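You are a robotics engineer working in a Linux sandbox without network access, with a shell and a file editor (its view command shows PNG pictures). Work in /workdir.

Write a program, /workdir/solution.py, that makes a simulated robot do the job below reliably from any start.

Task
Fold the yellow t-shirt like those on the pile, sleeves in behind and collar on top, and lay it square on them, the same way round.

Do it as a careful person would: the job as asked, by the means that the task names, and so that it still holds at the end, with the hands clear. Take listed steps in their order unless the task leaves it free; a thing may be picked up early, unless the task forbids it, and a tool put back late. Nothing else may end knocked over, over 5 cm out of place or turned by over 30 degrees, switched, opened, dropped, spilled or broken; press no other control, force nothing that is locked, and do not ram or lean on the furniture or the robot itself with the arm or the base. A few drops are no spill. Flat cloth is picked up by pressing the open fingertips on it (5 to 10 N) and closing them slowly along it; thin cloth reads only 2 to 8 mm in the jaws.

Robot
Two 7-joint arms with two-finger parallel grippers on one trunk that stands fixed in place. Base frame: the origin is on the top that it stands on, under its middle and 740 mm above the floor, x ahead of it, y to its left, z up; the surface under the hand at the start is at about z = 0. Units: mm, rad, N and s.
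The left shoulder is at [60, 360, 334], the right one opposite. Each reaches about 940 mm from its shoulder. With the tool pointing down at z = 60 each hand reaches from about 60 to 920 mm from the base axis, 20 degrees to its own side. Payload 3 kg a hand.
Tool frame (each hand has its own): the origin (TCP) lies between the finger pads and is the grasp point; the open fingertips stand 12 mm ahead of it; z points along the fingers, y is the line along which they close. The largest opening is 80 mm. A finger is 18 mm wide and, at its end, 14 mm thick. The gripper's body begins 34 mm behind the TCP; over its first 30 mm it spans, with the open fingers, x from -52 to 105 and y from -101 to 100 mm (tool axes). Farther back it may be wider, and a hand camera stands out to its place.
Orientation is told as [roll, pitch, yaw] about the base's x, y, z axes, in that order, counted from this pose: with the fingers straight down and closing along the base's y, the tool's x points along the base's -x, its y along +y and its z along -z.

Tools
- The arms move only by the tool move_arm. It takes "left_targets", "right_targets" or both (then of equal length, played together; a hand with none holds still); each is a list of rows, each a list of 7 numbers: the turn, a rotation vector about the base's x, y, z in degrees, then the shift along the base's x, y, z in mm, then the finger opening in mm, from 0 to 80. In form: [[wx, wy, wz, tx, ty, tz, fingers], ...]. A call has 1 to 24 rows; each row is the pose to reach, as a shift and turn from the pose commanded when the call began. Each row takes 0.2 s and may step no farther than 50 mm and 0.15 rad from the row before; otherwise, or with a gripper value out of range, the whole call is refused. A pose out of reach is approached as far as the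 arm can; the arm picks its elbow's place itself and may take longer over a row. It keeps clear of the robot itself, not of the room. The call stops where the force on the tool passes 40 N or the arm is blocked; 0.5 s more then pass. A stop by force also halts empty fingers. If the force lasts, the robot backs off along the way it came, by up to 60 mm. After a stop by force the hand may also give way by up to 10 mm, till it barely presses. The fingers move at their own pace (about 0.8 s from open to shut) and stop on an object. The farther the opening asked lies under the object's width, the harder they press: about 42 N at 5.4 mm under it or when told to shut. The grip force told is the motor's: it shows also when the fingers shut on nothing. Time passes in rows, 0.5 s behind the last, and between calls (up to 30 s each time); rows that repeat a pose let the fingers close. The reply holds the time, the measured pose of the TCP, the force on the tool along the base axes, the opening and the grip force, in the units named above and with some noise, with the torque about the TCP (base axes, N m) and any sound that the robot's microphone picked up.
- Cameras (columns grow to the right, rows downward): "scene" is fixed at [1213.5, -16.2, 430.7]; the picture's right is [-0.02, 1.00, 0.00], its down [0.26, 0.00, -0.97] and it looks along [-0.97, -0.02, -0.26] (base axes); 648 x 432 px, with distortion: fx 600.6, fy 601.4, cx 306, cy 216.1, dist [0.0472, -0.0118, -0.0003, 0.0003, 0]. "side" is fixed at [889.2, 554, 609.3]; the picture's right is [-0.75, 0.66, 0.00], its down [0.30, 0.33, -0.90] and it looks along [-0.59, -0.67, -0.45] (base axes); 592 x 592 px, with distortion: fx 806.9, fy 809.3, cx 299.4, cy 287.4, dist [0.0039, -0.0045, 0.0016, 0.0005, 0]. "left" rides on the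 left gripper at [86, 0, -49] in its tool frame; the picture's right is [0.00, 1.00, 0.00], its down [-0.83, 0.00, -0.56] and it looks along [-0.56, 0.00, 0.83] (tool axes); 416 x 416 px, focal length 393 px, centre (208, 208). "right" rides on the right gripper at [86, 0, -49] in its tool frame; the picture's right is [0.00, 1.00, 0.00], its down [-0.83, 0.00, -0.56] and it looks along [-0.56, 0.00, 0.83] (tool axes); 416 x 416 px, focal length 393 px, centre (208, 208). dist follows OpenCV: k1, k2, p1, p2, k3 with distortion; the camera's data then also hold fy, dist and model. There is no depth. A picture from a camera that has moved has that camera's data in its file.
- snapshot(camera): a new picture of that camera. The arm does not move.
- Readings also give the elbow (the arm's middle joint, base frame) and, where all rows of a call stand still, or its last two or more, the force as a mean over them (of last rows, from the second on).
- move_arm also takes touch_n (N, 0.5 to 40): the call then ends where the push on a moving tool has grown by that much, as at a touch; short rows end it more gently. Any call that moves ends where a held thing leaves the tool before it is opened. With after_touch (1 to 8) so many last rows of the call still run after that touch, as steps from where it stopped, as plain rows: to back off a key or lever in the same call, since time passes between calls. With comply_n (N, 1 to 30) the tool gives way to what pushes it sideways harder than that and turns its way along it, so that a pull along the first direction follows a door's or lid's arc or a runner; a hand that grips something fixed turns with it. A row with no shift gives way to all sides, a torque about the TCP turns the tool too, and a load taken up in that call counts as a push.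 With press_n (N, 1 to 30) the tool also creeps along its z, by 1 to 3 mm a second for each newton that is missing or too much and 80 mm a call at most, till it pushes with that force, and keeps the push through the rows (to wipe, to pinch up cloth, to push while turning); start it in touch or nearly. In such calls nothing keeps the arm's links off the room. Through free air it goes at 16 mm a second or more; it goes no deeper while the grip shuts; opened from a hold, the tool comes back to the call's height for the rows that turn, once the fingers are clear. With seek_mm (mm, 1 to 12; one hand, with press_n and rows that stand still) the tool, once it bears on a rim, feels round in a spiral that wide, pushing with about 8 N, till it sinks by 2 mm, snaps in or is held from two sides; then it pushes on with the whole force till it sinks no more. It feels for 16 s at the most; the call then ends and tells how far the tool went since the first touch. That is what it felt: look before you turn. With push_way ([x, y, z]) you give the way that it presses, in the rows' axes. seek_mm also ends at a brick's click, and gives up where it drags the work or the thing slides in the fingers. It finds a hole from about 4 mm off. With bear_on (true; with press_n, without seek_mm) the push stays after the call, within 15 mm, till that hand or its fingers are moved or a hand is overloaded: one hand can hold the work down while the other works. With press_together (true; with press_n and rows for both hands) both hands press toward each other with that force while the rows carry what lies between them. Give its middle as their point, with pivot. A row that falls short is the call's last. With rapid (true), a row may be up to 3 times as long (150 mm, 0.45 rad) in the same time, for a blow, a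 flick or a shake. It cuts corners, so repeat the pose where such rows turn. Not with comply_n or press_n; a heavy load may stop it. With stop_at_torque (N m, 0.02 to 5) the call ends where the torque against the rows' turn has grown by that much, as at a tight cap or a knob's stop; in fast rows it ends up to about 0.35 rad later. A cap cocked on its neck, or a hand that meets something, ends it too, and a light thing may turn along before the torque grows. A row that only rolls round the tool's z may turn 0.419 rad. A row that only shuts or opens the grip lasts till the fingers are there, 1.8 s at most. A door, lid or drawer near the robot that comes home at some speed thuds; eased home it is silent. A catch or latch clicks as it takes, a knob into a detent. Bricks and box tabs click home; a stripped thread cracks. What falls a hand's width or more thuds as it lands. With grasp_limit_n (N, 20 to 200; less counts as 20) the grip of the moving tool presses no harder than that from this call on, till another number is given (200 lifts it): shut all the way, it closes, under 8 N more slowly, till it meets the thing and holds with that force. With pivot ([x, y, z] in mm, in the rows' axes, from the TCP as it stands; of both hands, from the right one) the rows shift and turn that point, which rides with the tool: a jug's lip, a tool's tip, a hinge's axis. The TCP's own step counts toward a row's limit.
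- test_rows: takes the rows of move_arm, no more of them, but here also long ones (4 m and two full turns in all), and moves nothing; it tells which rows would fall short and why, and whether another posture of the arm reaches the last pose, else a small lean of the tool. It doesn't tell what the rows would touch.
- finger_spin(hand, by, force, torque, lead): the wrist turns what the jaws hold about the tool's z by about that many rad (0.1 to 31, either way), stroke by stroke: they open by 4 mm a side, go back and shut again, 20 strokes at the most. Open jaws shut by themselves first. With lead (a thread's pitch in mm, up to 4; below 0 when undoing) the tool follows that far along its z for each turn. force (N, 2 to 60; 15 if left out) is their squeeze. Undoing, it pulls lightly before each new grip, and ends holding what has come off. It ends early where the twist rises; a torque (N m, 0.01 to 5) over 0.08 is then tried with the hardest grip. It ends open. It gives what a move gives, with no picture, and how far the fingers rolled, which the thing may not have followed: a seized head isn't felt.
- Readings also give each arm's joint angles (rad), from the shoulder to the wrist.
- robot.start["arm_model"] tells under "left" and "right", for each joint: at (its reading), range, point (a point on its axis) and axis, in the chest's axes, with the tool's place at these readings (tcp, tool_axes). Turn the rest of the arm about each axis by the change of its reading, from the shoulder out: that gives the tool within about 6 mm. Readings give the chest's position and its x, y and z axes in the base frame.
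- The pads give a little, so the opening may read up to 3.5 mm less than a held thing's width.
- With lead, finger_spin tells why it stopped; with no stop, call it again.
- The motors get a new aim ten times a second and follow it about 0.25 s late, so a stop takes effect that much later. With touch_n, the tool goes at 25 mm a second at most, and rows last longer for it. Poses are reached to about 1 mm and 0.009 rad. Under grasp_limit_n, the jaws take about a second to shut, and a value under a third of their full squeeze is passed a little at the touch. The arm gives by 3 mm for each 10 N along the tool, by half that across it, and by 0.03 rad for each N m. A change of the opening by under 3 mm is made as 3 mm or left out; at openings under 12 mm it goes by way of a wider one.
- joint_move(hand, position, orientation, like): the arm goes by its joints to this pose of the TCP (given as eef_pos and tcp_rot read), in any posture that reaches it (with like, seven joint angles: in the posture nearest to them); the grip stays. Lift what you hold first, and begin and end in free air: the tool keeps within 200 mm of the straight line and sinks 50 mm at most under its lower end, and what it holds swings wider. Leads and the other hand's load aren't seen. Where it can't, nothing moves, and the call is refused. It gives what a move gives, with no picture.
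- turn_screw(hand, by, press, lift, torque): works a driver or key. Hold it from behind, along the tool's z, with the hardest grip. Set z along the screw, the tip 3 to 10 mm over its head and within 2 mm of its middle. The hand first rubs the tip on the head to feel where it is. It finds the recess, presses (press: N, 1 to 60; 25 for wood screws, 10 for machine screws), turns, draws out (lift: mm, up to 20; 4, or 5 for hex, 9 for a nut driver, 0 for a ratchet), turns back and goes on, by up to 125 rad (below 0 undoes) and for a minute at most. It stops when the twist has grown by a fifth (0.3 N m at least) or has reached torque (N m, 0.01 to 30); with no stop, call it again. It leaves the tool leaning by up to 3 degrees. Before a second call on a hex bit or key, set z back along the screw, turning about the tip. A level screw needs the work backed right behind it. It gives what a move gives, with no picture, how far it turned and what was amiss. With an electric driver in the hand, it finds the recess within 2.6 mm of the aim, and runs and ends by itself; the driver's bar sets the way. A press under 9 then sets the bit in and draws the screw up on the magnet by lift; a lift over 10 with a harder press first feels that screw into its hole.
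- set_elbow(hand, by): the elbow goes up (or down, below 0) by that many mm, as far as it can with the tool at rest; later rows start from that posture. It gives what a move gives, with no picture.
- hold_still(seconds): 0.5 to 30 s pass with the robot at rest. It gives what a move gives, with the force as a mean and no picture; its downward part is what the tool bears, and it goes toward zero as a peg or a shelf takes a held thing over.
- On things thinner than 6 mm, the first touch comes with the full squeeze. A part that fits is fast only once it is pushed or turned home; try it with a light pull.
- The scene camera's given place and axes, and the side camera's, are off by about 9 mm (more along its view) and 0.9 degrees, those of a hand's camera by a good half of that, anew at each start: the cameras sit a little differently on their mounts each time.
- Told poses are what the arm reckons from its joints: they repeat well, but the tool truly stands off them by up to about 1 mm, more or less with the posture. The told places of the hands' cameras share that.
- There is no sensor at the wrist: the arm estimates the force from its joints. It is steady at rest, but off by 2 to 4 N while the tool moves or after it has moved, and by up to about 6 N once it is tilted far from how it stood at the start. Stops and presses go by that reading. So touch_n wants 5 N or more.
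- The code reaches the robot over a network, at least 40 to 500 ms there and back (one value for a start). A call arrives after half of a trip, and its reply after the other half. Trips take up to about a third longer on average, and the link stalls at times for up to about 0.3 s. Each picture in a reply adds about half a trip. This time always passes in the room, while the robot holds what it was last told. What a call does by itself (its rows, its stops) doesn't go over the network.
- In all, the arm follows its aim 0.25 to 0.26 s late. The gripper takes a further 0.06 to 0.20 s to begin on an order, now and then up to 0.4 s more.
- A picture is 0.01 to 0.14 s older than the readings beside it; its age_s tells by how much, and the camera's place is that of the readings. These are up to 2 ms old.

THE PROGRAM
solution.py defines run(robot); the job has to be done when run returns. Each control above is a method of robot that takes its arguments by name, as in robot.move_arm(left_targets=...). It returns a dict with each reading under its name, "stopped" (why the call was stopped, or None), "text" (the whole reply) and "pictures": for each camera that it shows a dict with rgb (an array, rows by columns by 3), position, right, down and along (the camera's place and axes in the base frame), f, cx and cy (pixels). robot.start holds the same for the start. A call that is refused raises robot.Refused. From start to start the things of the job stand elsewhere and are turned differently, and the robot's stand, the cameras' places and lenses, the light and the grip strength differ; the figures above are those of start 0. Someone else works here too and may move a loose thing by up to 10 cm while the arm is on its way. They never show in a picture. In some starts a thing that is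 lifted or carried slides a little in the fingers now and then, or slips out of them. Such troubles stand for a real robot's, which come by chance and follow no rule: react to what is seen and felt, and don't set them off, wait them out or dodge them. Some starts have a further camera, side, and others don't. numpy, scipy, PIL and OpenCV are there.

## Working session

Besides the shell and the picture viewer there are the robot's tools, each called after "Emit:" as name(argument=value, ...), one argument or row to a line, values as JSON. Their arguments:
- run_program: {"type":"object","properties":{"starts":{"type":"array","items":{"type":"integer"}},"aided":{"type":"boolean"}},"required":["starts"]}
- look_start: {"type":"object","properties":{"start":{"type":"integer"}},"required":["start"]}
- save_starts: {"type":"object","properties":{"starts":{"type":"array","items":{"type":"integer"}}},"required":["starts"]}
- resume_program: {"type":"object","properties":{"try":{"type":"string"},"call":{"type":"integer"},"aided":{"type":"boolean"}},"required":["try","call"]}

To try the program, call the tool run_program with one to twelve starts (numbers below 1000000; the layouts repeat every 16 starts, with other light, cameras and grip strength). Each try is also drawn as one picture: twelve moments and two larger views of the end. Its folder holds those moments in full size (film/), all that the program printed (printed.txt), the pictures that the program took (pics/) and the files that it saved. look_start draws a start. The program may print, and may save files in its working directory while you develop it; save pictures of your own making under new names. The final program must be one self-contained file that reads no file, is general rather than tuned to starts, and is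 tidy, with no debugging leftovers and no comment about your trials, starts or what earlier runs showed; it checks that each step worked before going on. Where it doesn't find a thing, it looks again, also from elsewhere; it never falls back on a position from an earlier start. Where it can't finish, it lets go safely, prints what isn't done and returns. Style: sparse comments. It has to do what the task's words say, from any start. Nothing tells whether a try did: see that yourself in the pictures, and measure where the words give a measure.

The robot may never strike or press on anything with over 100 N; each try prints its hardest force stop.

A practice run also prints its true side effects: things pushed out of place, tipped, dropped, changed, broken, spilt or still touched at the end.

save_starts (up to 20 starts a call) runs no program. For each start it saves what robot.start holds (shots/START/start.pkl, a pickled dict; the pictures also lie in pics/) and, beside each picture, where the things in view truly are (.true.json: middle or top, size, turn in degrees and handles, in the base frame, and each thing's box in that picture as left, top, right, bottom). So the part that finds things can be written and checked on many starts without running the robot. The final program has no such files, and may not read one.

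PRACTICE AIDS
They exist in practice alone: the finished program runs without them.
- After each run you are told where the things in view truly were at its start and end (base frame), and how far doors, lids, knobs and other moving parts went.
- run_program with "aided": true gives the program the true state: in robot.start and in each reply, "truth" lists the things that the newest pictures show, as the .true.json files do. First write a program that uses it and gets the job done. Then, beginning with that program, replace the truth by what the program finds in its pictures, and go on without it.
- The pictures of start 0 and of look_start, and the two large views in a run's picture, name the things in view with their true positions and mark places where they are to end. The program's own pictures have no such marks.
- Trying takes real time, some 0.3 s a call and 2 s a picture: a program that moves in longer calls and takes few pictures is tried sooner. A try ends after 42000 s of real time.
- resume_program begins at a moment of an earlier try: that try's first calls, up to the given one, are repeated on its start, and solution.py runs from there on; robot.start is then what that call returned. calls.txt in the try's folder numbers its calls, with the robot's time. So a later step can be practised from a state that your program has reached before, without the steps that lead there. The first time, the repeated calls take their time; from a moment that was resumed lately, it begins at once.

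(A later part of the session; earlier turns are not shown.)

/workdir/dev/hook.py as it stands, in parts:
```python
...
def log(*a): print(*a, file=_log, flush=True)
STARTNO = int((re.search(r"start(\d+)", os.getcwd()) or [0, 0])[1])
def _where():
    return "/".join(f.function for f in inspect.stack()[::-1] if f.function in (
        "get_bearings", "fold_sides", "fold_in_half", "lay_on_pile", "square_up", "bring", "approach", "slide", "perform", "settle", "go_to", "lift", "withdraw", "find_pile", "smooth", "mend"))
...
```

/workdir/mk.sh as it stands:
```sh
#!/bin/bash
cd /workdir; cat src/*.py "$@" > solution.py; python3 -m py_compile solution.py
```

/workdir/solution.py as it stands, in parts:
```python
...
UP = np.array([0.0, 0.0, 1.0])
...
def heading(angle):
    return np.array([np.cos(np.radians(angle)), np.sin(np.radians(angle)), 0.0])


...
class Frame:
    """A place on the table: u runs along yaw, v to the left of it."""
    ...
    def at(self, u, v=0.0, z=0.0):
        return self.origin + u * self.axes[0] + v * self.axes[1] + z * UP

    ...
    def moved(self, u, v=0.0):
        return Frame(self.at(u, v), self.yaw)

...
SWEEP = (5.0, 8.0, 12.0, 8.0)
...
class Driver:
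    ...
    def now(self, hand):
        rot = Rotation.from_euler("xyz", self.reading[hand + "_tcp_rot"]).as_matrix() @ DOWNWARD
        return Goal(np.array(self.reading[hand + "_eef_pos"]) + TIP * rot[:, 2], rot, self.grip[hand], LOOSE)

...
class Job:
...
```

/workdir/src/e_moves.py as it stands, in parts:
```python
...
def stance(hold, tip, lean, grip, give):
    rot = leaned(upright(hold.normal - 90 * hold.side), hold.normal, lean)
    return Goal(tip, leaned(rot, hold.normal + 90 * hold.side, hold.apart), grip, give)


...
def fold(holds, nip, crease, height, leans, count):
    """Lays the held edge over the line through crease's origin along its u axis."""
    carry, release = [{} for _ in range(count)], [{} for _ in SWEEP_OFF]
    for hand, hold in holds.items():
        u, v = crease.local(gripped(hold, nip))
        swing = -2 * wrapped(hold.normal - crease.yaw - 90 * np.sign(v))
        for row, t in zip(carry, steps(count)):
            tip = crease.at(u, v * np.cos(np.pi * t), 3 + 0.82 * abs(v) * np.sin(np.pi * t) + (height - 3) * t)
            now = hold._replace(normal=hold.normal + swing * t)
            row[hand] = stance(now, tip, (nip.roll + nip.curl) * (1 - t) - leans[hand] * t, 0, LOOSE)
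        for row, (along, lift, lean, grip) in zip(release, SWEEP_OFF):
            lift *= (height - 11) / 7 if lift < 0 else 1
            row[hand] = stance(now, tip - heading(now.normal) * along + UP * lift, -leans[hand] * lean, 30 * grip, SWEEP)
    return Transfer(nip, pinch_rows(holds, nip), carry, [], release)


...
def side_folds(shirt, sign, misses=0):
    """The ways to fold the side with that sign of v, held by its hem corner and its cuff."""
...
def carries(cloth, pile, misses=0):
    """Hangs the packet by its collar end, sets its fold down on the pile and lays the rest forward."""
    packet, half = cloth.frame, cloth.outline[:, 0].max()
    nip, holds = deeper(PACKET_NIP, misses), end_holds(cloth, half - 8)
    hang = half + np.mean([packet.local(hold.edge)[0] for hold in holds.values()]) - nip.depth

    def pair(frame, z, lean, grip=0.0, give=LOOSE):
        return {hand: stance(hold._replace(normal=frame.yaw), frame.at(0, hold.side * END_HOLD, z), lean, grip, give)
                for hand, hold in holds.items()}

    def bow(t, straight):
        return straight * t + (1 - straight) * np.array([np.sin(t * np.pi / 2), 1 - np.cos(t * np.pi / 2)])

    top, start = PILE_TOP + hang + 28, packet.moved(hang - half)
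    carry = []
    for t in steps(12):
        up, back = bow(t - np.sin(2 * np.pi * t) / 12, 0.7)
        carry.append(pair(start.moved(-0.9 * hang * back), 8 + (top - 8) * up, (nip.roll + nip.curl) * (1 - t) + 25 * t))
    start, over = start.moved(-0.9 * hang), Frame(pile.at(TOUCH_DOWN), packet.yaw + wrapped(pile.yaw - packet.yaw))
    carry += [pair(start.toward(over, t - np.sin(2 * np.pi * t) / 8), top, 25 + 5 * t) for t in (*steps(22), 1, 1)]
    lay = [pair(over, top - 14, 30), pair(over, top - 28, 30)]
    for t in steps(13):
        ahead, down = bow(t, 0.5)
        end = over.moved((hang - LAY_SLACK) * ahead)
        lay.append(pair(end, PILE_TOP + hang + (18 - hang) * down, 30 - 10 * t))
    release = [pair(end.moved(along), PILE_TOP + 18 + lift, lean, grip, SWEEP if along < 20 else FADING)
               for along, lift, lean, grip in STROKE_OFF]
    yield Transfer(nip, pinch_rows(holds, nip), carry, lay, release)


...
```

```bash
cd /workdir; awk 'length>120{print FILENAME": "FNR": "$0}' src/*.py; python3 - <<'EOF'
p='/workdir/src/e_moves.py'; s=open(p).read()
s=s.replace('''            row[hand] = stance(now, tip - heading(now.normal) * along + UP * lift, -leans[hand] * lean, 30 * grip, SWEEP)
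''','''            shift = UP * lift - heading(now.normal) * along
            row[hand] = stance(now, tip + shift, -leans[hand] * lean, 30 * grip, SWEEP)
''')
s=s.replace('''        carry.append(pair(start.moved(-0.9 * hang * back), 8 + (top - 8) * up, (nip.roll + nip.curl) * (1 - t) + 25 * t))
''','''        lean = (nip.roll + nip.curl) * (1 - t) + 25 * t
        carry.append(pair(start.moved(-0.9 * hang * back), 8 + (top - 8) * up, lean))
''')
open(p,'w').write(s)
EOF
awk 'length>120{print FILENAME": "FNR": "$0}' src/*.py
cat > dev/inject.py <<'EOF'


# ---- fault injection ----
_carries = carries
def carries(cloth, pile, misses=0):
    if STARTNO == 900: pile = pile.moved(24, 16)
    if STARTNO == 902: pile = Frame(pile.at(-10, -8), pile.yaw + 12)
    return _carries(cloth, pile, misses)
_done = set()
def once(key):
    if key in _done: return False
    _done.add(key); log("INJECT", key); return True
_perform = Job.perform
def perform(self, cloth, ways, z):
    if STARTNO == 903 and "fold_sides" in _where() and once("shirt"):
        cloth = cloth._replace(frame=cloth.frame.moved(35, 30)); ways = side_folds(cloth, 1)
    return _perform(self, cloth, ways, z)
Job.perform = perform
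_find_pile = Job.find_pile
def find_pile(self, near=None):
    r = _find_pile(self, near)
    if STARTNO == 903 and "lay_on_pile" in _where():
        self.k = getattr(self, "k", 0) + 1
        if self.k == 2 and once("pile"):
            r = r.moved(30, 45); self.planner.pile = self.planner.pile._replace(frame=r)
    return r
Job.find_pile = find_pile
_carry = Job.carry
def carry(self, way):
    w = _where()
    if STARTNO == 910 and once(w.split("/")[0]):
        k = {"fold_sides": 4, "fold_in_half": 6, "lay_on_pile": 5}[w.split("/")[0]]
        rows = [dict(r) for r in way.carry]
        for i in range(k, k + 3): rows[i]["left"] = rows[i]["left"]._replace(grip=30.0)
        move = self.driver.move
        def slipping(r, press=None):
            return move(rows if r is way.carry else r, press)
        self.driver.move = slipping
        try: return _carry(self, way)
        finally: del self.driver.move
    return _carry(self, way)
Job.carry = carry
EOF
./mk.sh dev/hook.py dev/inject.py; wc solution.py
```

```text
src/e_moves.py: 58:             row[hand] = stance(now, tip - heading(now.normal) * along + UP * lift, -leans[hand] * lean, 30 * grip, SWEEP)
src/e_moves.py: 108:         carry.append(pair(start.moved(-0.9 * hang * back), 8 + (top - 8) * up, (nip.roll + nip.curl) * (1 - t) + 25 * t))
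 1136  6685 55382 solution.py
```

Emit:
run_program(
  starts=[193,205,208,194,195,202,203,207,900,902,903,910],
  aided=true,
)

```text
start 193: the program ran to its end; ended at 341 s after 180 calls; force stops 3, the hardest at 54 N; side effects: none; picture: runs/022_start193/film.png
truly, at the start (base frame, mm): yellow t-shirt middle [396.0, -105.0, 2.0], its own corners (two of the hem, then the upper outer ends) [[161.0, -202.0, 2.0], [233.0, 90.0, 2.0], [549.0, 94.0, 3.0], [439.0, -353.0, 3.0]], the middle of its top edge [571.0, -148.0, 2.0], 100% lying open; folded t-shirt middle [279.0, -448.0, 30.0], turned -90.0 degrees; folded t-shirt middle [284.0, -443.0, 10.0], turned -93.0 degrees
truly, at the end (base frame, mm): yellow t-shirt middle [272.0, -450.0, 53.0], its own corners (two of the hem, then the upper outer ends) [[366.0, -409.0, 50.0], [366.0, -492.0, 51.0], [287.0, -410.0, 65.0], [259.0, -411.0, 52.0]], the middle of its top edge [361.0, -454.0, 47.0], 27% lying open; folded t-shirt middle [279.0, -448.0, 30.0], turned -90.0 degrees; folded t-shirt middle [284.0, -443.0, 10.0], turned -93.0 degrees

start 205: the program ran to its end; ended at 367 s after 162 calls; force stops 0; side effects: none; picture: runs/022_start205/film.png
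truly, at the start (base frame, mm): yellow t-shirt middle [369.0, 47.0, 2.0], its own corners (two of the hem, then the upper outer ends) [[206.0, -148.0, 2.0], [133.0, 144.0, 3.0], [411.0, 295.0, 3.0], [522.0, -152.0, 3.0]], the middle of its top edge [543.0, 91.0, 2.0], 100% lying open; folded t-shirt middle [467.0, -354.0, 30.0], turned -125.0 degrees; folded t-shirt middle [468.0, -350.0, 10.0], turned -128.0 degrees
truly, at the end (base frame, mm): yellow t-shirt middle [457.0, -350.0, 53.0], its own corners (two of the hem, then the upper outer ends) [[551.0, -372.0, 51.0], [508.0, -439.0, 51.0], [491.0, -321.0, 60.0], [463.0, -319.0, 49.0]], the middle of its top edge [534.0, -399.0, 43.0], 28% lying open; folded t-shirt middle [467.0, -354.0, 30.0], turned -125.0 degrees; folded t-shirt middle [468.0, -350.0, 10.0], turned -128.0 degrees

start 208: the program ran to its end; ended at 335 s after 168 calls; force stops 0; side effects: none; picture: runs/022_start208/film.png
truly, at the start (base frame, mm): yellow t-shirt middle [302.0, -37.0, 2.0], its own corners (two of the hem, then the upper outer ends) [[298.0, -291.0, 2.0], [58.0, -109.0, 2.0], [180.0, 183.0, 3.0], [546.0, -95.0, 3.0]], the middle of its top edge [411.0, 107.0, 2.0], 100% lying open; folded t-shirt middle [476.0, -429.0, 30.0], turned -80.0 degrees; folded t-shirt middle [474.0, -425.0, 10.0], turned -82.0 degrees
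truly, at the end (base frame, mm): yellow t-shirt middle [467.0, -433.0, 55.0], its own corners (two of the hem, then the upper outer ends) [[546.0, -388.0, 56.0], [561.0, -442.0, 62.0], [478.0, -390.0, 64.0], [457.0, -396.0, 50.0]], the middle of its top edge [559.0, -417.0, 50.0], 26% lying open; folded t-shirt middle [476.0, -429.0, 30.0], turned -80.0 degrees; folded t-shirt middle [474.0, -425.0, 10.0], turned -82.0 degrees

start 194: the program ran to its end; ended at 369 s after 169 calls; force stops 0; side effects: none; picture: runs/022_start194/film.png
truly, at the start (base frame, mm): yellow t-shirt middle [273.0, -49.0, 2.0], its own corners (two of the hem, then the upper outer ends) [[317.0, -299.0, 2.0], [47.0, -166.0, 3.0], [111.0, 144.0, 3.0], [524.0, -60.0, 3.0]], the middle of its top edge [353.0, 113.0, 2.0], 100% lying open; folded t-shirt middle [491.0, -379.0, 30.0], turned -22.0 degrees; folded t-shirt middle [485.0, -370.0, 10.0], turned -24.0 degrees
truly, at the end (base frame, mm): yellow t-shirt middle [482.0, -394.0, 53.0], its own corners (two of the hem, then the upper outer ends) [[485.0, -297.0, 54.0], [566.0, -324.0, 51.0], [441.0, -380.0, 60.0], [453.0, -385.0, 46.0]], the middle of its top edge [526.0, -314.0, 49.0], 28% lying open; folded t-shirt middle [491.0, -379.0, 30.0], turned -22.0 degrees; folded t-shirt middle [485.0, -370.0, 10.0], turned -24.0 degrees

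start 195: the program ran to its end; ended at 359 s after 158 calls; force stops 0; side effects: none; picture: runs/022_start195/film.png
truly, at the start (base frame, mm): yellow t-shirt middle [277.0, 1.0, 2.0], its own corners (two of the hem, then the upper outer ends) [[463.0, 175.0, 2.0], [498.0, -124.0, 3.0], [204.0, -239.0, 3.0], [150.0, 218.0, 3.0]], the middle of its top edge [98.0, -20.0, 2.0], 100% lying open; folded t-shirt middle [402.0, 322.0, 30.0], turned 67.0 degrees; folded t-shirt middle [399.0, 320.0, 10.0], turned 64.0 degrees
truly, at the end (base frame, mm): yellow t-shirt middle [409.0, 317.0, 53.0], its own corners (two of the hem, then the upper outer ends) [[307.0, 326.0, 58.0], [327.0, 387.0, 52.0], [381.0, 277.0, 63.0], [394.0, 276.0, 50.0]], the middle of its top edge [326.0, 350.0, 56.0], 27% lying open; folded t-shirt middle [402.0, 322.0, 30.0], turned 67.0 degrees; folded t-shirt middle [399.0, 320.0, 10.0], turned 64.0 degrees

start 202: the program ran to its end; ended at 414 s after 168 calls; force stops 0; side effects: none; picture: runs/022_start202/film.png
truly, at the start (base frame, mm): yellow t-shirt middle [370.0, -83.0, 2.0], its own corners (two of the hem, then the upper outer ends) [[268.0, -315.0, 2.0], [117.0, -55.0, 3.0], [343.0, 167.0, 3.0], [573.0, -231.0, 3.0]], the middle of its top edge [526.0, 8.0, 2.0], 100% lying open; folded t-shirt middle [253.0, -545.0, 30.0], turned -115.0 degrees; folded t-shirt middle [256.0, -543.0, 10.0], turned -117.0 degrees
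truly, at the end (base frame, mm): yellow t-shirt middle [243.0, -539.0, 54.0], its own corners (two of the hem, then the upper outer ends) [[346.0, -553.0, 50.0], [313.0, -601.0, 52.0], [272.0, -515.0, 57.0], [245.0, -519.0, 46.0]], the middle of its top edge [329.0, -556.0, 60.0], 26% lying open; folded t-shirt middle [253.0, -545.0, 30.0], turned -115.0 degrees; folded t-shirt middle [256.0, -543.0, 10.0], turned -117.0 degrees

start 203: the program ran to its end; ended at 359 s after 169 calls; force stops 1, the hardest at 50 N; side effects: none; picture: runs/022_start203/film.png
truly, at the start (base frame, mm): yellow t-shirt middle [297.0, -39.0, 2.0], its own corners (two of the hem, then the upper outer ends) [[112.0, -214.0, 2.0], [75.0, 85.0, 3.0], [369.0, 202.0, 3.0], [426.0, -255.0, 3.0]], the middle of its top edge [475.0, -17.0, 2.0], 100% lying open; folded t-shirt middle [285.0, -442.0, 30.0], turned -62.0 degrees; folded t-shirt middle [287.0, -434.0, 10.0], turned -65.0 degrees
truly, at the end (base frame, mm): yellow t-shirt middle [273.0, -446.0, 54.0], its own corners (two of the hem, then the upper outer ends) [[337.0, -387.0, 51.0], [365.0, -436.0, 49.0], [270.0, -406.0, 65.0], [264.0, -398.0, 49.0]], the middle of its top edge [353.0, -399.0, 43.0], 27% lying open; folded t-shirt middle [285.0, -442.0, 30.0], turned -62.0 degrees; folded t-shirt middle [287.0, -434.0, 10.0], turned -65.0 degrees

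start 207: the program ran to its end; ended at 375 s after 172 calls; force stops 0; side effects: none; picture: runs/022_start207/film.png
truly, at the start (base frame, mm): yellow t-shirt middle [326.0, -101.0, 2.0], its own corners (two of the hem, then the upper outer ends) [[212.0, -328.0, 2.0], [75.0, -60.0, 3.0], [311.0, 150.0, 3.0], [521.0, -260.0, 3.0]], the middle of its top edge [487.0, -19.0, 2.0], 100% lying open; folded t-shirt middle [344.0, -564.0, 30.0], turned -50.0 degrees; folded t-shirt middle [343.0, -563.0, 10.0], turned -53.0 degrees
truly, at the end (base frame, mm): yellow t-shirt middle [336.0, -578.0, 54.0], its own corners (two of the hem, then the upper outer ends) [[379.0, -486.0, 49.0], [412.0, -536.0, 56.0], [345.0, -530.0, 56.0], [297.0, -580.0, 46.0]], the middle of its top edge [398.0, -517.0, 46.0], 27% lying open; folded t-shirt middle [344.0, -564.0, 30.0], turned -50.0 degrees; folded t-shirt middle [343.0, -563.0, 10.0], turned -53.0 degrees

start 900: the program ran to its end; ended at 341 s after 168 calls; force stops 0; side effects: none; picture: runs/022_start900/film.png
truly, at the start (base frame, mm): yellow t-shirt middle [411.0, -51.0, 2.0], its own corners (two of the hem, then the upper outer ends) [[253.0, -250.0, 2.0], [173.0, 40.0, 3.0], [447.0, 198.0, 3.0], [569.0, -246.0, 3.0]], the middle of its top edge [584.0, -3.0, 2.0], 100% lying open; folded t-shirt middle [279.0, -441.0, 30.0], turned -58.0 degrees; folded t-shirt middle [279.0, -436.0, 10.0], turned -61.0 degrees
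truly, at the end (base frame, mm): yellow t-shirt middle [274.0, -430.0, 53.0], its own corners (two of the hem, then the upper outer ends) [[342.0, -351.0, 51.0], [373.0, -405.0, 51.0], [283.0, -396.0, 56.0], [227.0, -396.0, 50.0]], the middle of its top edge [343.0, -395.0, 60.0], 29% lying open; folded t-shirt middle [279.0, -441.0, 30.0], turned -58.0 degrees; folded t-shirt middle [279.0, -436.0, 10.0], turned -61.0 degrees

start 902: the program ran to its end; ended at 335 s after 168 calls; force stops 0; side effects: none; picture: runs/022_start902/film.png
truly, at the start (base frame, mm): yellow t-shirt middle [431.0, 19.0, 2.0], its own corners (two of the hem, then the upper outer ends) [[265.0, -174.0, 2.0], [197.0, 119.0, 3.0], [477.0, 266.0, 3.0], [581.0, -182.0, 3.0]], the middle of its top edge [606.0, 60.0, 2.0], 100% lying open; folded t-shirt middle [391.0, -389.0, 30.0], turned -77.0 degrees; folded t-shirt middle [395.0, -379.0, 10.0], turned -79.0 degrees
truly, at the end (base frame, mm): yellow t-shirt middle [379.0, -395.0, 53.0], its own corners (two of the hem, then the upper outer ends) [[455.0, -338.0, 51.0], [481.0, -399.0, 51.0], [386.0, -346.0, 60.0], [351.0, -356.0, 49.0]], the middle of its top edge [464.0, -360.0, 51.0], 26% lying open; folded t-shirt middle [391.0, -388.0, 30.0], turned -77.0 degrees; folded t-shirt middle [395.0, -379.0, 10.0], turned -79.0 degrees

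start 903: the program ran to its end; ended at 439 s after 227 calls; force stops 0; side effects: none; picture: runs/022_start903/film.png
truly, at the start (base frame, mm): yellow t-shirt middle [353.0, 19.0, 2.0], its own corners (two of the hem, then the upper outer ends) [[159.0, -145.0, 2.0], [138.0, 155.0, 3.0], [437.0, 256.0, 3.0], [470.0, -203.0, 3.0]], the middle of its top edge [532.0, 32.0, 2.0], 100% lying open; folded t-shirt middle [340.0, -435.0, 30.0], turned -68.0 degrees; folded t-shirt middle [342.0, -424.0, 10.0], turned -71.0 degrees
truly, at the end (base frame, mm): yellow t-shirt middle [321.0, -443.0, 56.0], its own corners (two of the hem, then the upper outer ends) [[395.0, -371.0, 49.0], [416.0, -439.0, 48.0], [326.0, -408.0, 62.0], [305.0, -424.0, 56.0]], the middle of its top edge [394.0, -396.0, 52.0], 26% lying open; folded t-shirt middle [340.0, -435.0, 30.0], turned -68.0 degrees; folded t-shirt middle [342.0, -424.0, 10.0], turned -71.0 degrees

start 910: the program ran to its end; ended at 168 s after 69 calls; force stops 0; side effects: none; picture: runs/022_start910/film.png
truly, at the start (base frame, mm): yellow t-shirt middle [380.0, -3.0, 2.0], its own corners (two of the hem, then the upper outer ends) [[139.0, -82.0, 2.0], [234.0, 204.0, 3.0], [549.0, 183.0, 3.0], [404.0, -254.0, 3.0]], the middle of its top edge [551.0, -60.0, 2.0], 100% lying open; folded t-shirt middle [324.0, -410.0, 30.0], turned -66.0 degrees; folded t-shirt middle [326.0, -400.0, 10.0], turned -69.0 degrees
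truly, at the end (base frame, mm): yellow t-shirt middle [435.0, 47.0, 3.0], its own corners (two of the hem, then the upper outer ends) [[197.0, -29.0, 2.0], [294.0, 243.0, 9.0], [581.0, 129.0, 12.0], [465.0, -198.0, 2.0]], the middle of its top edge [608.0, -1.0, 2.0], 99% lying open; folded t-shirt middle [324.0, -410.0, 30.0], turned -66.0 degrees; folded t-shirt middle [326.0, -400.0, 10.0], turned -69.0 degrees
Not finished: the shirt has rucked up
```

```bash
cd /workdir; for s in 193 205 208 194 195 202 203 207 900 902 903 910; do echo "== $s"; grep -E "MATCH|PACKET|STOP|FAILED|NOT IN|INJECT|PERFORMED False|STATION|REFUSED" runs/022_start$s/log.txt | cut -c1-190; done; cat dev/fin.py
```

```text
== 193
MATCH () [ 381. -109.] -14.3 stray 5.4
MATCH () [ 389. -104.] -14.2 stray 3.6
STATION [ 389. -104.] -14 -> [ 419. -104.] -14 7s
#47 move_arm 4 7 fold_sides/bring/slide t=81.4 (17s) STOP stopped in row 3 (right hand): the force on the tool passed its limit at 52 N (the readings are from after the stop); the commanded 
MOVE FAILED fold_sides/bring/slide
#50 move_arm 3 7 fold_sides/bring/slide t=85.0 (23s) STOP stopped in row 2 (right hand): the force on the tool passed its limit at 52 N (the readings are from after the stop); the commanded 
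MOVE FAILED fold_sides/bring/slide
MATCH () [ 418. -103.] -14.0 stray 4.7
STATION [ 418. -103.] -14 -> [ 418. -103.] -14 2s
MATCH (1,) [418. -97.] -13.7 stray 4.8 [89, 90, 89, 87, 86]
#86 move_arm 3 7 fold_sides/perform/perform/settle t=152.9 (13s) STOP stopped in row 2 (right hand): the force on the tool passed its limit at 54 N (the readings are from after the stop); th
MOVE FAILED fold_sides/perform/perform/settle
MATCH (1, -1) [416. -99.] -14.3 stray 4.7 [86, 89, 89, 88, 86] [88, 88, 87, 88, 87]
STATION [416. -99.] -14 -> [386. -99.] -44 9s
MATCH (1, -1) [ 384. -100.] -44.2 stray 8.7 [86, 89, 89, 87, 86] [88, 88, 88, 88, 88]
STATION [ 384. -100.] -44 -> [ 384. -100.] -44 0s
PACKET [316. -30.] 136.7 [188. 180.] rel pile [ 35. 419.] 137.1
STATION [316. -30.] 137 -> [ 340. -140.] 0 1s
PACKET [ 343. -139.] 8.4 [189. 183.] rel pile [ 62. 310.] 8.8
STATION [ 343. -139.] 8 -> [ 343. -139.] 8 0s
PACKET [ 279. -451.] 3.4 [193. 183.] rel pile [ 0. -3.] 3.8
== 205
MATCH () [368.  48.] 13.8 stray 6.4
MATCH () [363.  46.] 13.9 stray 3.9
STATION [363.  46.] 14 -> [423.  46.] 14 13s
MATCH () [421.  45.] 13.6 stray 4.5
STATION [421.  45.] 14 -> [421.  45.] 14 3s
MATCH (1,) [418.  48.] 13.8 stray 6.3 [86, 90, 89, 85, 83]
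MATCH (1, -1) [418.  45.] 13.0 stray 5.6 [87, 90, 89, 86, 84] [87, 90, 89, 87, 84]
STATION [418.  45.] 13 -> [418.  45.] 13 1s
PACKET [317.  21.] -166.8 [193. 180.] rel pile [-338.  225.] -132.3
STATION [317.  21.] -167 -> [460. -70.] -35 35s
PACKET [461. -73.] -35.8 [192. 181.] rel pile [-166.  230.] -1.2
STATION [461. -73.] -36 -> [461. -73.] -36 1s
PACKET [ 466. -360.] -34.0 [198. 179.] rel pile [ 1. -4.] 0.6
== 208
MATCH () [301. -37.] 52.4 stray 4.4
MATCH () [297. -42.] 52.4 stray 4.0
STATION [297. -42.] 52 -> [447. -42.] 52 38s
MATCH () [447. -42.] 52.6 stray 5.1
STATION [447. -42.] 53 -> [447. -42.] 53 3s
MATCH (1,) [439. -39.] 52.8 stray 4.1 [81, 84, 84, 85, 83]
MATCH (1, -1) [443. -44.] 52.0 stray 4.7 [80, 84, 86, 86, 86] [81, 85, 86, 87, 87]
STATION [443. -44.] 52 -> [413. -94.] 52 4s
MATCH (1, -1) [414. -95.] 52.0 stray 4.5 [81, 83, 86, 86, 86] [81, 84, 85, 87, 87]
STATION [414. -95.] 52 -> [414. -95.] 52 1s
PACKET [ 351. -175.] -123.5 [186. 173.] rel pile [-76. 272.] -134.0
STATION [ 351. -175.] -123 -> [ 460. -140.] 11 1s
PACKET [ 459. -142.] 7.1 [190. 173.] rel pile [ 35. 285.] -3.1
STATION [ 459. -142.] 7 -> [ 459. -142.] 7 1s
PACKET [ 478. -430.] 13.9 [198. 176.] rel pile [ 2. -1.] 3.7
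== 194
MATCH () [264. -55.] 63.5 stray 4.3
MATCH () [269. -56.] 63.5 stray 4.0
STATION [269. -56.] 64 -> [419. -56.] 39 39s
MATCH () [419. -57.] 38.7 stray 4.8
STATION [419. -57.] 39 -> [419. -57.] 39 2s
MATCH (1,) [414. -54.] 39.6 stray 4.4 [85, 86, 83, 80, 78]
MATCH (1, -1) [418. -59.] 37.8 stray 5.6 [86, 88, 85, 85, 83] [84, 88, 86, 85, 83]
STATION [418. -59.] 38 -> [ 418. -109.] 53 8s
MATCH (1, -1) [ 417. -107.] 52.5 stray 5.3 [87, 87, 85, 84, 82] [85, 88, 85, 84, 83]
STATION [ 417. -107.] 53 -> [ 417. -107.] 53 0s
PACKET [ 353. -185.] -126.3 [190. 186.] rel pile [131. 200.] 164.9
STATION [ 353. -185.] -126 -> [340. -70.] -291 1s
PACKET [326. -74.] 84.2 [190. 188.] rel pile [225. 266.] 15.7
STATION [326. -74.] 84 -> [326. -74.] 84 1s
PACKET [ 487. -387.] 64.7 [190. 188.] rel pile [-7.  2.] -3.8
== 195
MATCH () [280.  -2.] -173.3 stray 4.9
MATCH () [284.   2.] -173.4 stray 3.5
STATION [284.   2.] -173 -> [284.   2.] -173 4s
MATCH (1,) [288.  -5.] -173.2 stray 4.9 [81, 83, 83, 83, 82]
MATCH (1, -1) [288.  -0.] -174.0 stray 4.5 [82, 85, 85, 85, 84] [83, 85, 84, 86, 85]
STATION [288.  -0.] -174 -> [408. -50.] -114 81s
MATCH (1, -1) [407. -51.] -114.3 stray 6.0 [84, 85, 84, 84, 83] [85, 85, 84, 85, 84]
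STATION [407. -51.] -114 -> [407. -51.] -114 0s
PACKET [449.  38.] 66.1 [194. 172.] rel pile [-153.  244.] -91.0
STATION [449.  38.] 66 -> [460.   0.] 157 3s
PACKET [460.  -2.] 152.7 [193. 177.] rel pile [-180.  275.] -4.3
STATION [460.  -2.] 153 -> [460.  -2.] 153 1s
PACKET [404. 322.] 160.0 [191. 176.] rel pile [-1. -0.] 3.0
== 202
MATCH () [359. -83.] 30.8 stray 5.7
MATCH () [364. -85.] 30.9 stray 3.9
STATION [364. -85.] 31 -> [424. -85.] 31 18s
MATCH () [423. -86.] 31.0 stray 3.8
STATION [423. -86.] 31 -> [423. -86.] 31 2s
MATCH (1,) [417. -81.] 31.1 stray 6.0 [84, 91, 92, 92, 91]
MATCH (1, -1) [416. -82.] 31.1 stray 8.1 [82, 88, 89, 89, 87] [83, 89, 88, 88, 88]
STATION [416. -82.] 31 -> [416. -82.] 61 4s
MATCH (1, -1) [417. -81.] 61.0 stray 8.7 [82, 88, 89, 88, 87] [82, 89, 88, 88, 87]
STATION [417. -81.] 61 -> [417. -81.] 61 1s
PACKET [ 369. -168.] -119.0 [188. 183.] rel pile [-44. 393.] -95.3
STATION [ 369. -168.] -119 -> [ 340. -140.] -24 49s
PACKET [ 341. -140.] -25.7 [187. 181.] rel pile [-80. 408.] -2.1
STATION [ 341. -140.] -26 -> [ 341. -140.] -26 40s
PACKET [ 249. -543.] -23.5 [191. 180.] rel pile [-3.  1.] 0.0
== 203
MATCH () [292. -42.] 7.7 stray 4.5
MATCH () [289. -42.] 7.7 stray 3.6
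STATION [289. -42.] 8 -> [379. -42.] 8 23s
#43 move_arm 8 7 fold_sides/bring/slide t=94.0 (23s) STOP stopped in row 2 (left hand): the force on the tool passed its limit at 50 N (the readings are from after the stop); the commanded p
MOVE FAILED fold_sides/bring/slide
MATCH () [376. -41.] 7.4 stray 4.9
STATION [376. -41.] 7 -> [376. -41.] 7 3s
MATCH (1,) [374. -35.] 7.5 stray 4.2 [87, 87, 85, 83, 81]
MATCH (1, -1) [372. -39.] 6.1 stray 5.6 [83, 87, 86, 85, 83] [84, 86, 85, 87, 85]
STATION [372. -39.] 6 -> [372. -39.] 66 12s
MATCH (1, -1) [371. -39.] 65.9 stray 5.6 [85, 87, 86, 85, 83] [85, 88, 85, 86, 84]
STATION [371. -39.] 66 -> [371. -39.] 66 1s
PACKET [ 327. -139.] -115.3 [193. 176.] rel pile [183. 247.] -143.9
STATION [ 327. -139.] -115 -> [ 340. -140.] 29 0s
PACKET [ 339. -142.] 26.4 [192. 175.] rel pile [194. 238.] -2.8
STATION [ 339. -142.] 26 -> [ 339. -142.] 26 1s
PACKET [ 281. -445.] 29.1 [194. 176.] rel pile [-4.  1.] -0.1
== 207
MATCH () [ 314. -105.] 26.8 stray 6.8
MATCH () [ 321. -104.] 26.7 stray 3.9
STATION [ 321. -104.] 27 -> [ 411. -104.] 27 19s
MATCH () [ 410. -104.] 26.9 stray 4.6
STATION [ 410. -104.] 27 -> [ 410. -104.] 27 2s
MATCH (1,) [ 407. -101.] 26.9 stray 5.8 [79, 87, 92, 96, 96]
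MATCH (1, -1) [ 404. -100.] 29.3 stray 9.9 [84, 89, 89, 91, 89] [82, 89, 91, 89, 86]
STATION [ 404. -100.] 29 -> [ 404. -100.] 59 8s
MATCH (1, -1) [ 403. -100.] 58.5 stray 11.4 [83, 90, 89, 90, 89] [84, 89, 90, 89, 86]
STATION [ 403. -100.] 59 -> [ 403. -100.] 59 1s
PACKET [ 354. -187.] -121.2 [190. 180.] rel pile [250. 286.] -160.9
STATION [ 354. -187.] -121 -> [340. -70.] 40 35s
PACKET [346. -70.] 39.4 [193. 184.] rel pile [320. 380.] -0.6
STATION [346. -70.] 39 -> [346. -70.] 39 1s
PACKET [ 343. -573.] 43.5 [201. 183.] rel pile [-6. -3.] 3.5
== 900
MATCH () [401. -56.] 15.6 stray 3.0
MATCH () [404. -54.] 15.5 stray 3.7
STATION [404. -54.] 16 -> [404. -54.] 16 2s
MATCH (1,) [399. -48.] 15.4 stray 4.8 [82, 86, 88, 90, 89]
MATCH (1, -1) [398. -53.] 14.7 stray 5.6 [83, 88, 89, 90, 88] [85, 87, 88, 91, 90]
STATION [398. -53.] 15 -> [398. -53.] -15 3s
MATCH (1, -1) [397. -54.] -14.5 stray 4.4 [85, 88, 89, 90, 90] [84, 87, 88, 91, 90]
STATION [397. -54.] -14 -> [397. -54.] -14 1s
PACKET [306. -31.] 164.2 [188. 182.] rel pile [243. 336.] 132.0
STATION [306. -31.] 164 -> [ 340. -140.] 32 0s
PACKET [ 343. -139.] 34.9 [190. 185.] rel pile [218. 223.] 2.3
STATION [ 343. -139.] 35 -> [ 343. -139.] 35 0s
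PACKET [ 286. -421.] 32.0 [193. 189.] rel pile [18. 17.] -0.6
PACKET [ 284. -432.] 31.6 [190. 189.] rel pile [11.  8.] -1.0
== 902
MATCH () [423.  16.] 13.5 stray 6.3
MATCH () [423.  18.] 13.5 stray 4.4
STATION [423.  18.] 13 -> [423.  18.] 13 4s
MATCH (1,) [416.  25.] 13.7 stray 5.4 [86, 87, 87, 86, 84]
MATCH (1, -1) [414.  20.] 13.9 stray 5.4 [86, 88, 88, 86, 84] [88, 87, 86, 88, 87]
STATION [414.  20.] 14 -> [414.  20.] 14 1s
PACKET [317.  -5.] -163.8 [187. 175.] rel pile [ 23. 392.] -177.8
STATION [317.  -5.] -164 -> [ 400. -140.] 14 1s
PACKET [ 394. -146.] 10.5 [189. 177.] rel pile [ 64. 236.] -3.7
STATION [ 394. -146.] 11 -> [ 394. -146.] 11 0s
PACKET [ 380. -404.] 29.5 [192. 182.] rel pile [-12. -10.] 15.3
PACKET [ 384. -395.] 23.5 [190. 179.] rel pile [-6. -3.] 9.3
PACKET [ 387. -393.] 19.6 [191. 179.] rel pile [-3. -1.] 5.4
== 903
MATCH () [351.  22.] 4.5 stray 6.3
MATCH () [347.  20.] 4.4 stray 3.7
STATION [347.  20.] 4 -> [377.  20.] 4 7s
MATCH () [376.  20.] 4.7 stray 4.0
STATION [376.  20.] 5 -> [376.  20.] 5 4s
INJECT shirt
NOT IN PLACE yellow fold_sides/perform/perform/approach
PERFORMED False
MATCH () [375.  20.] 4.7 stray 4.0
STATION [375.  20.] 5 -> [375.  20.] 5 4s
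MATCH (1,) [374.  25.] 4.1 stray 4.9 [86, 90, 91, 92, 92]
MATCH (1, -1) [372.  24.] 4.1 stray 8.2 [85, 89, 89, 89, 86] [86, 88, 88, 89, 88]
STATION [372.  24.] 4 -> [402.  24.] 4 2s
MATCH (1, -1) [401.  25.] 4.1 stray 9.3 [85, 89, 88, 89, 87] [87, 89, 88, 88, 89]
STATION [401.  25.] 4 -> [401.  25.] 4 0s
PACKET [303.  18.] -175.7 [186. 181.] rel pile [144. 434.] 161.1
STATION [303.  18.] -176 -> [ 340. -140.] -337 0s
INJECT pile
PACKET [ 341. -140.] 26.8 [189. 181.] rel pile [ 85. 230.] 4.0
STATION [ 341. -140.] 27 -> [ 341. -140.] 27 0s
NOT IN PLACE blue lay_on_pile/perform/perform
PERFORMED False
PACKET [ 348. -139.] 27.8 [169. 184.] rel pile [121. 272.] 4.9
STATION [ 348. -139.] 28 -> [ 348. -139.] 28 0s
PACKET [ 329. -441.] 23.7 [187. 184.] rel pile [-14.   1.] 0.8
== 910
MATCH () [374.   1.] -18.2 stray 3.9
MATCH () [373.  -2.] -18.3 stray 3.6
STATION [373.  -2.] -18 -> [433.  48.] -18 16s
MATCH () [432.  47.] -19.2 stray 3.7
STATION [432.  47.] -19 -> [432.  47.] -19 3s
INJECT fold_sides
PERFORMED False
MATCH (1,) [435.  62.] -18.3 stray 44.0 [126, 135, 135, 152, 131]
# usage: fin.py RUN [H]: last view of the packet on the pile, in the pile's frame, with the pile's box
import sys; A=sys.argv; sys.argv=['x']; __name__='x'
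exec(open('/workdir/dev/sv.py').read())
H=int(A[2]) if len(A)>2 else 400; ims=[]
for f in sorted(glob.glob(f'/workdir/runs/{A[1]}_start*/seen.pkl'),key=lambda f:int(f.split('start')[1].split('/')[0])):
    S=[e for e in pickle.load(open(f,'rb')) if 'square' in e['where']]
    if not S: continue
    for e in ([S[0],S[-1]] if len(A)>3 else S[-1:]):
        im,F=ortho(e,e['pile'][0],e['pile'][1],140,280/H); im=cv2.resize(im,(H,H)); k=H/280
        cv2.rectangle(im,(int(H/2-90*k),int(H/2-100*k)),(int(H/2+90*k),int(H/2+100*k)),(255,0,255),1)
        cv2.putText(im,f.split('/')[-2],(3,14),0,.5,(255,0,255),1); ims.append(im)
n=1900//H//2*2
ims+=[ims[0]*0]*(-len(ims)%n)
cv2.imwrite('/workdir/view/a.png',np.vstack([np.hstack(ims[i:i+n]) for i in range(0,len(ims),n)]))
```

```bash
cd /workdir; python3 dev/fin.py 022 400
```

```text
(no output)
```

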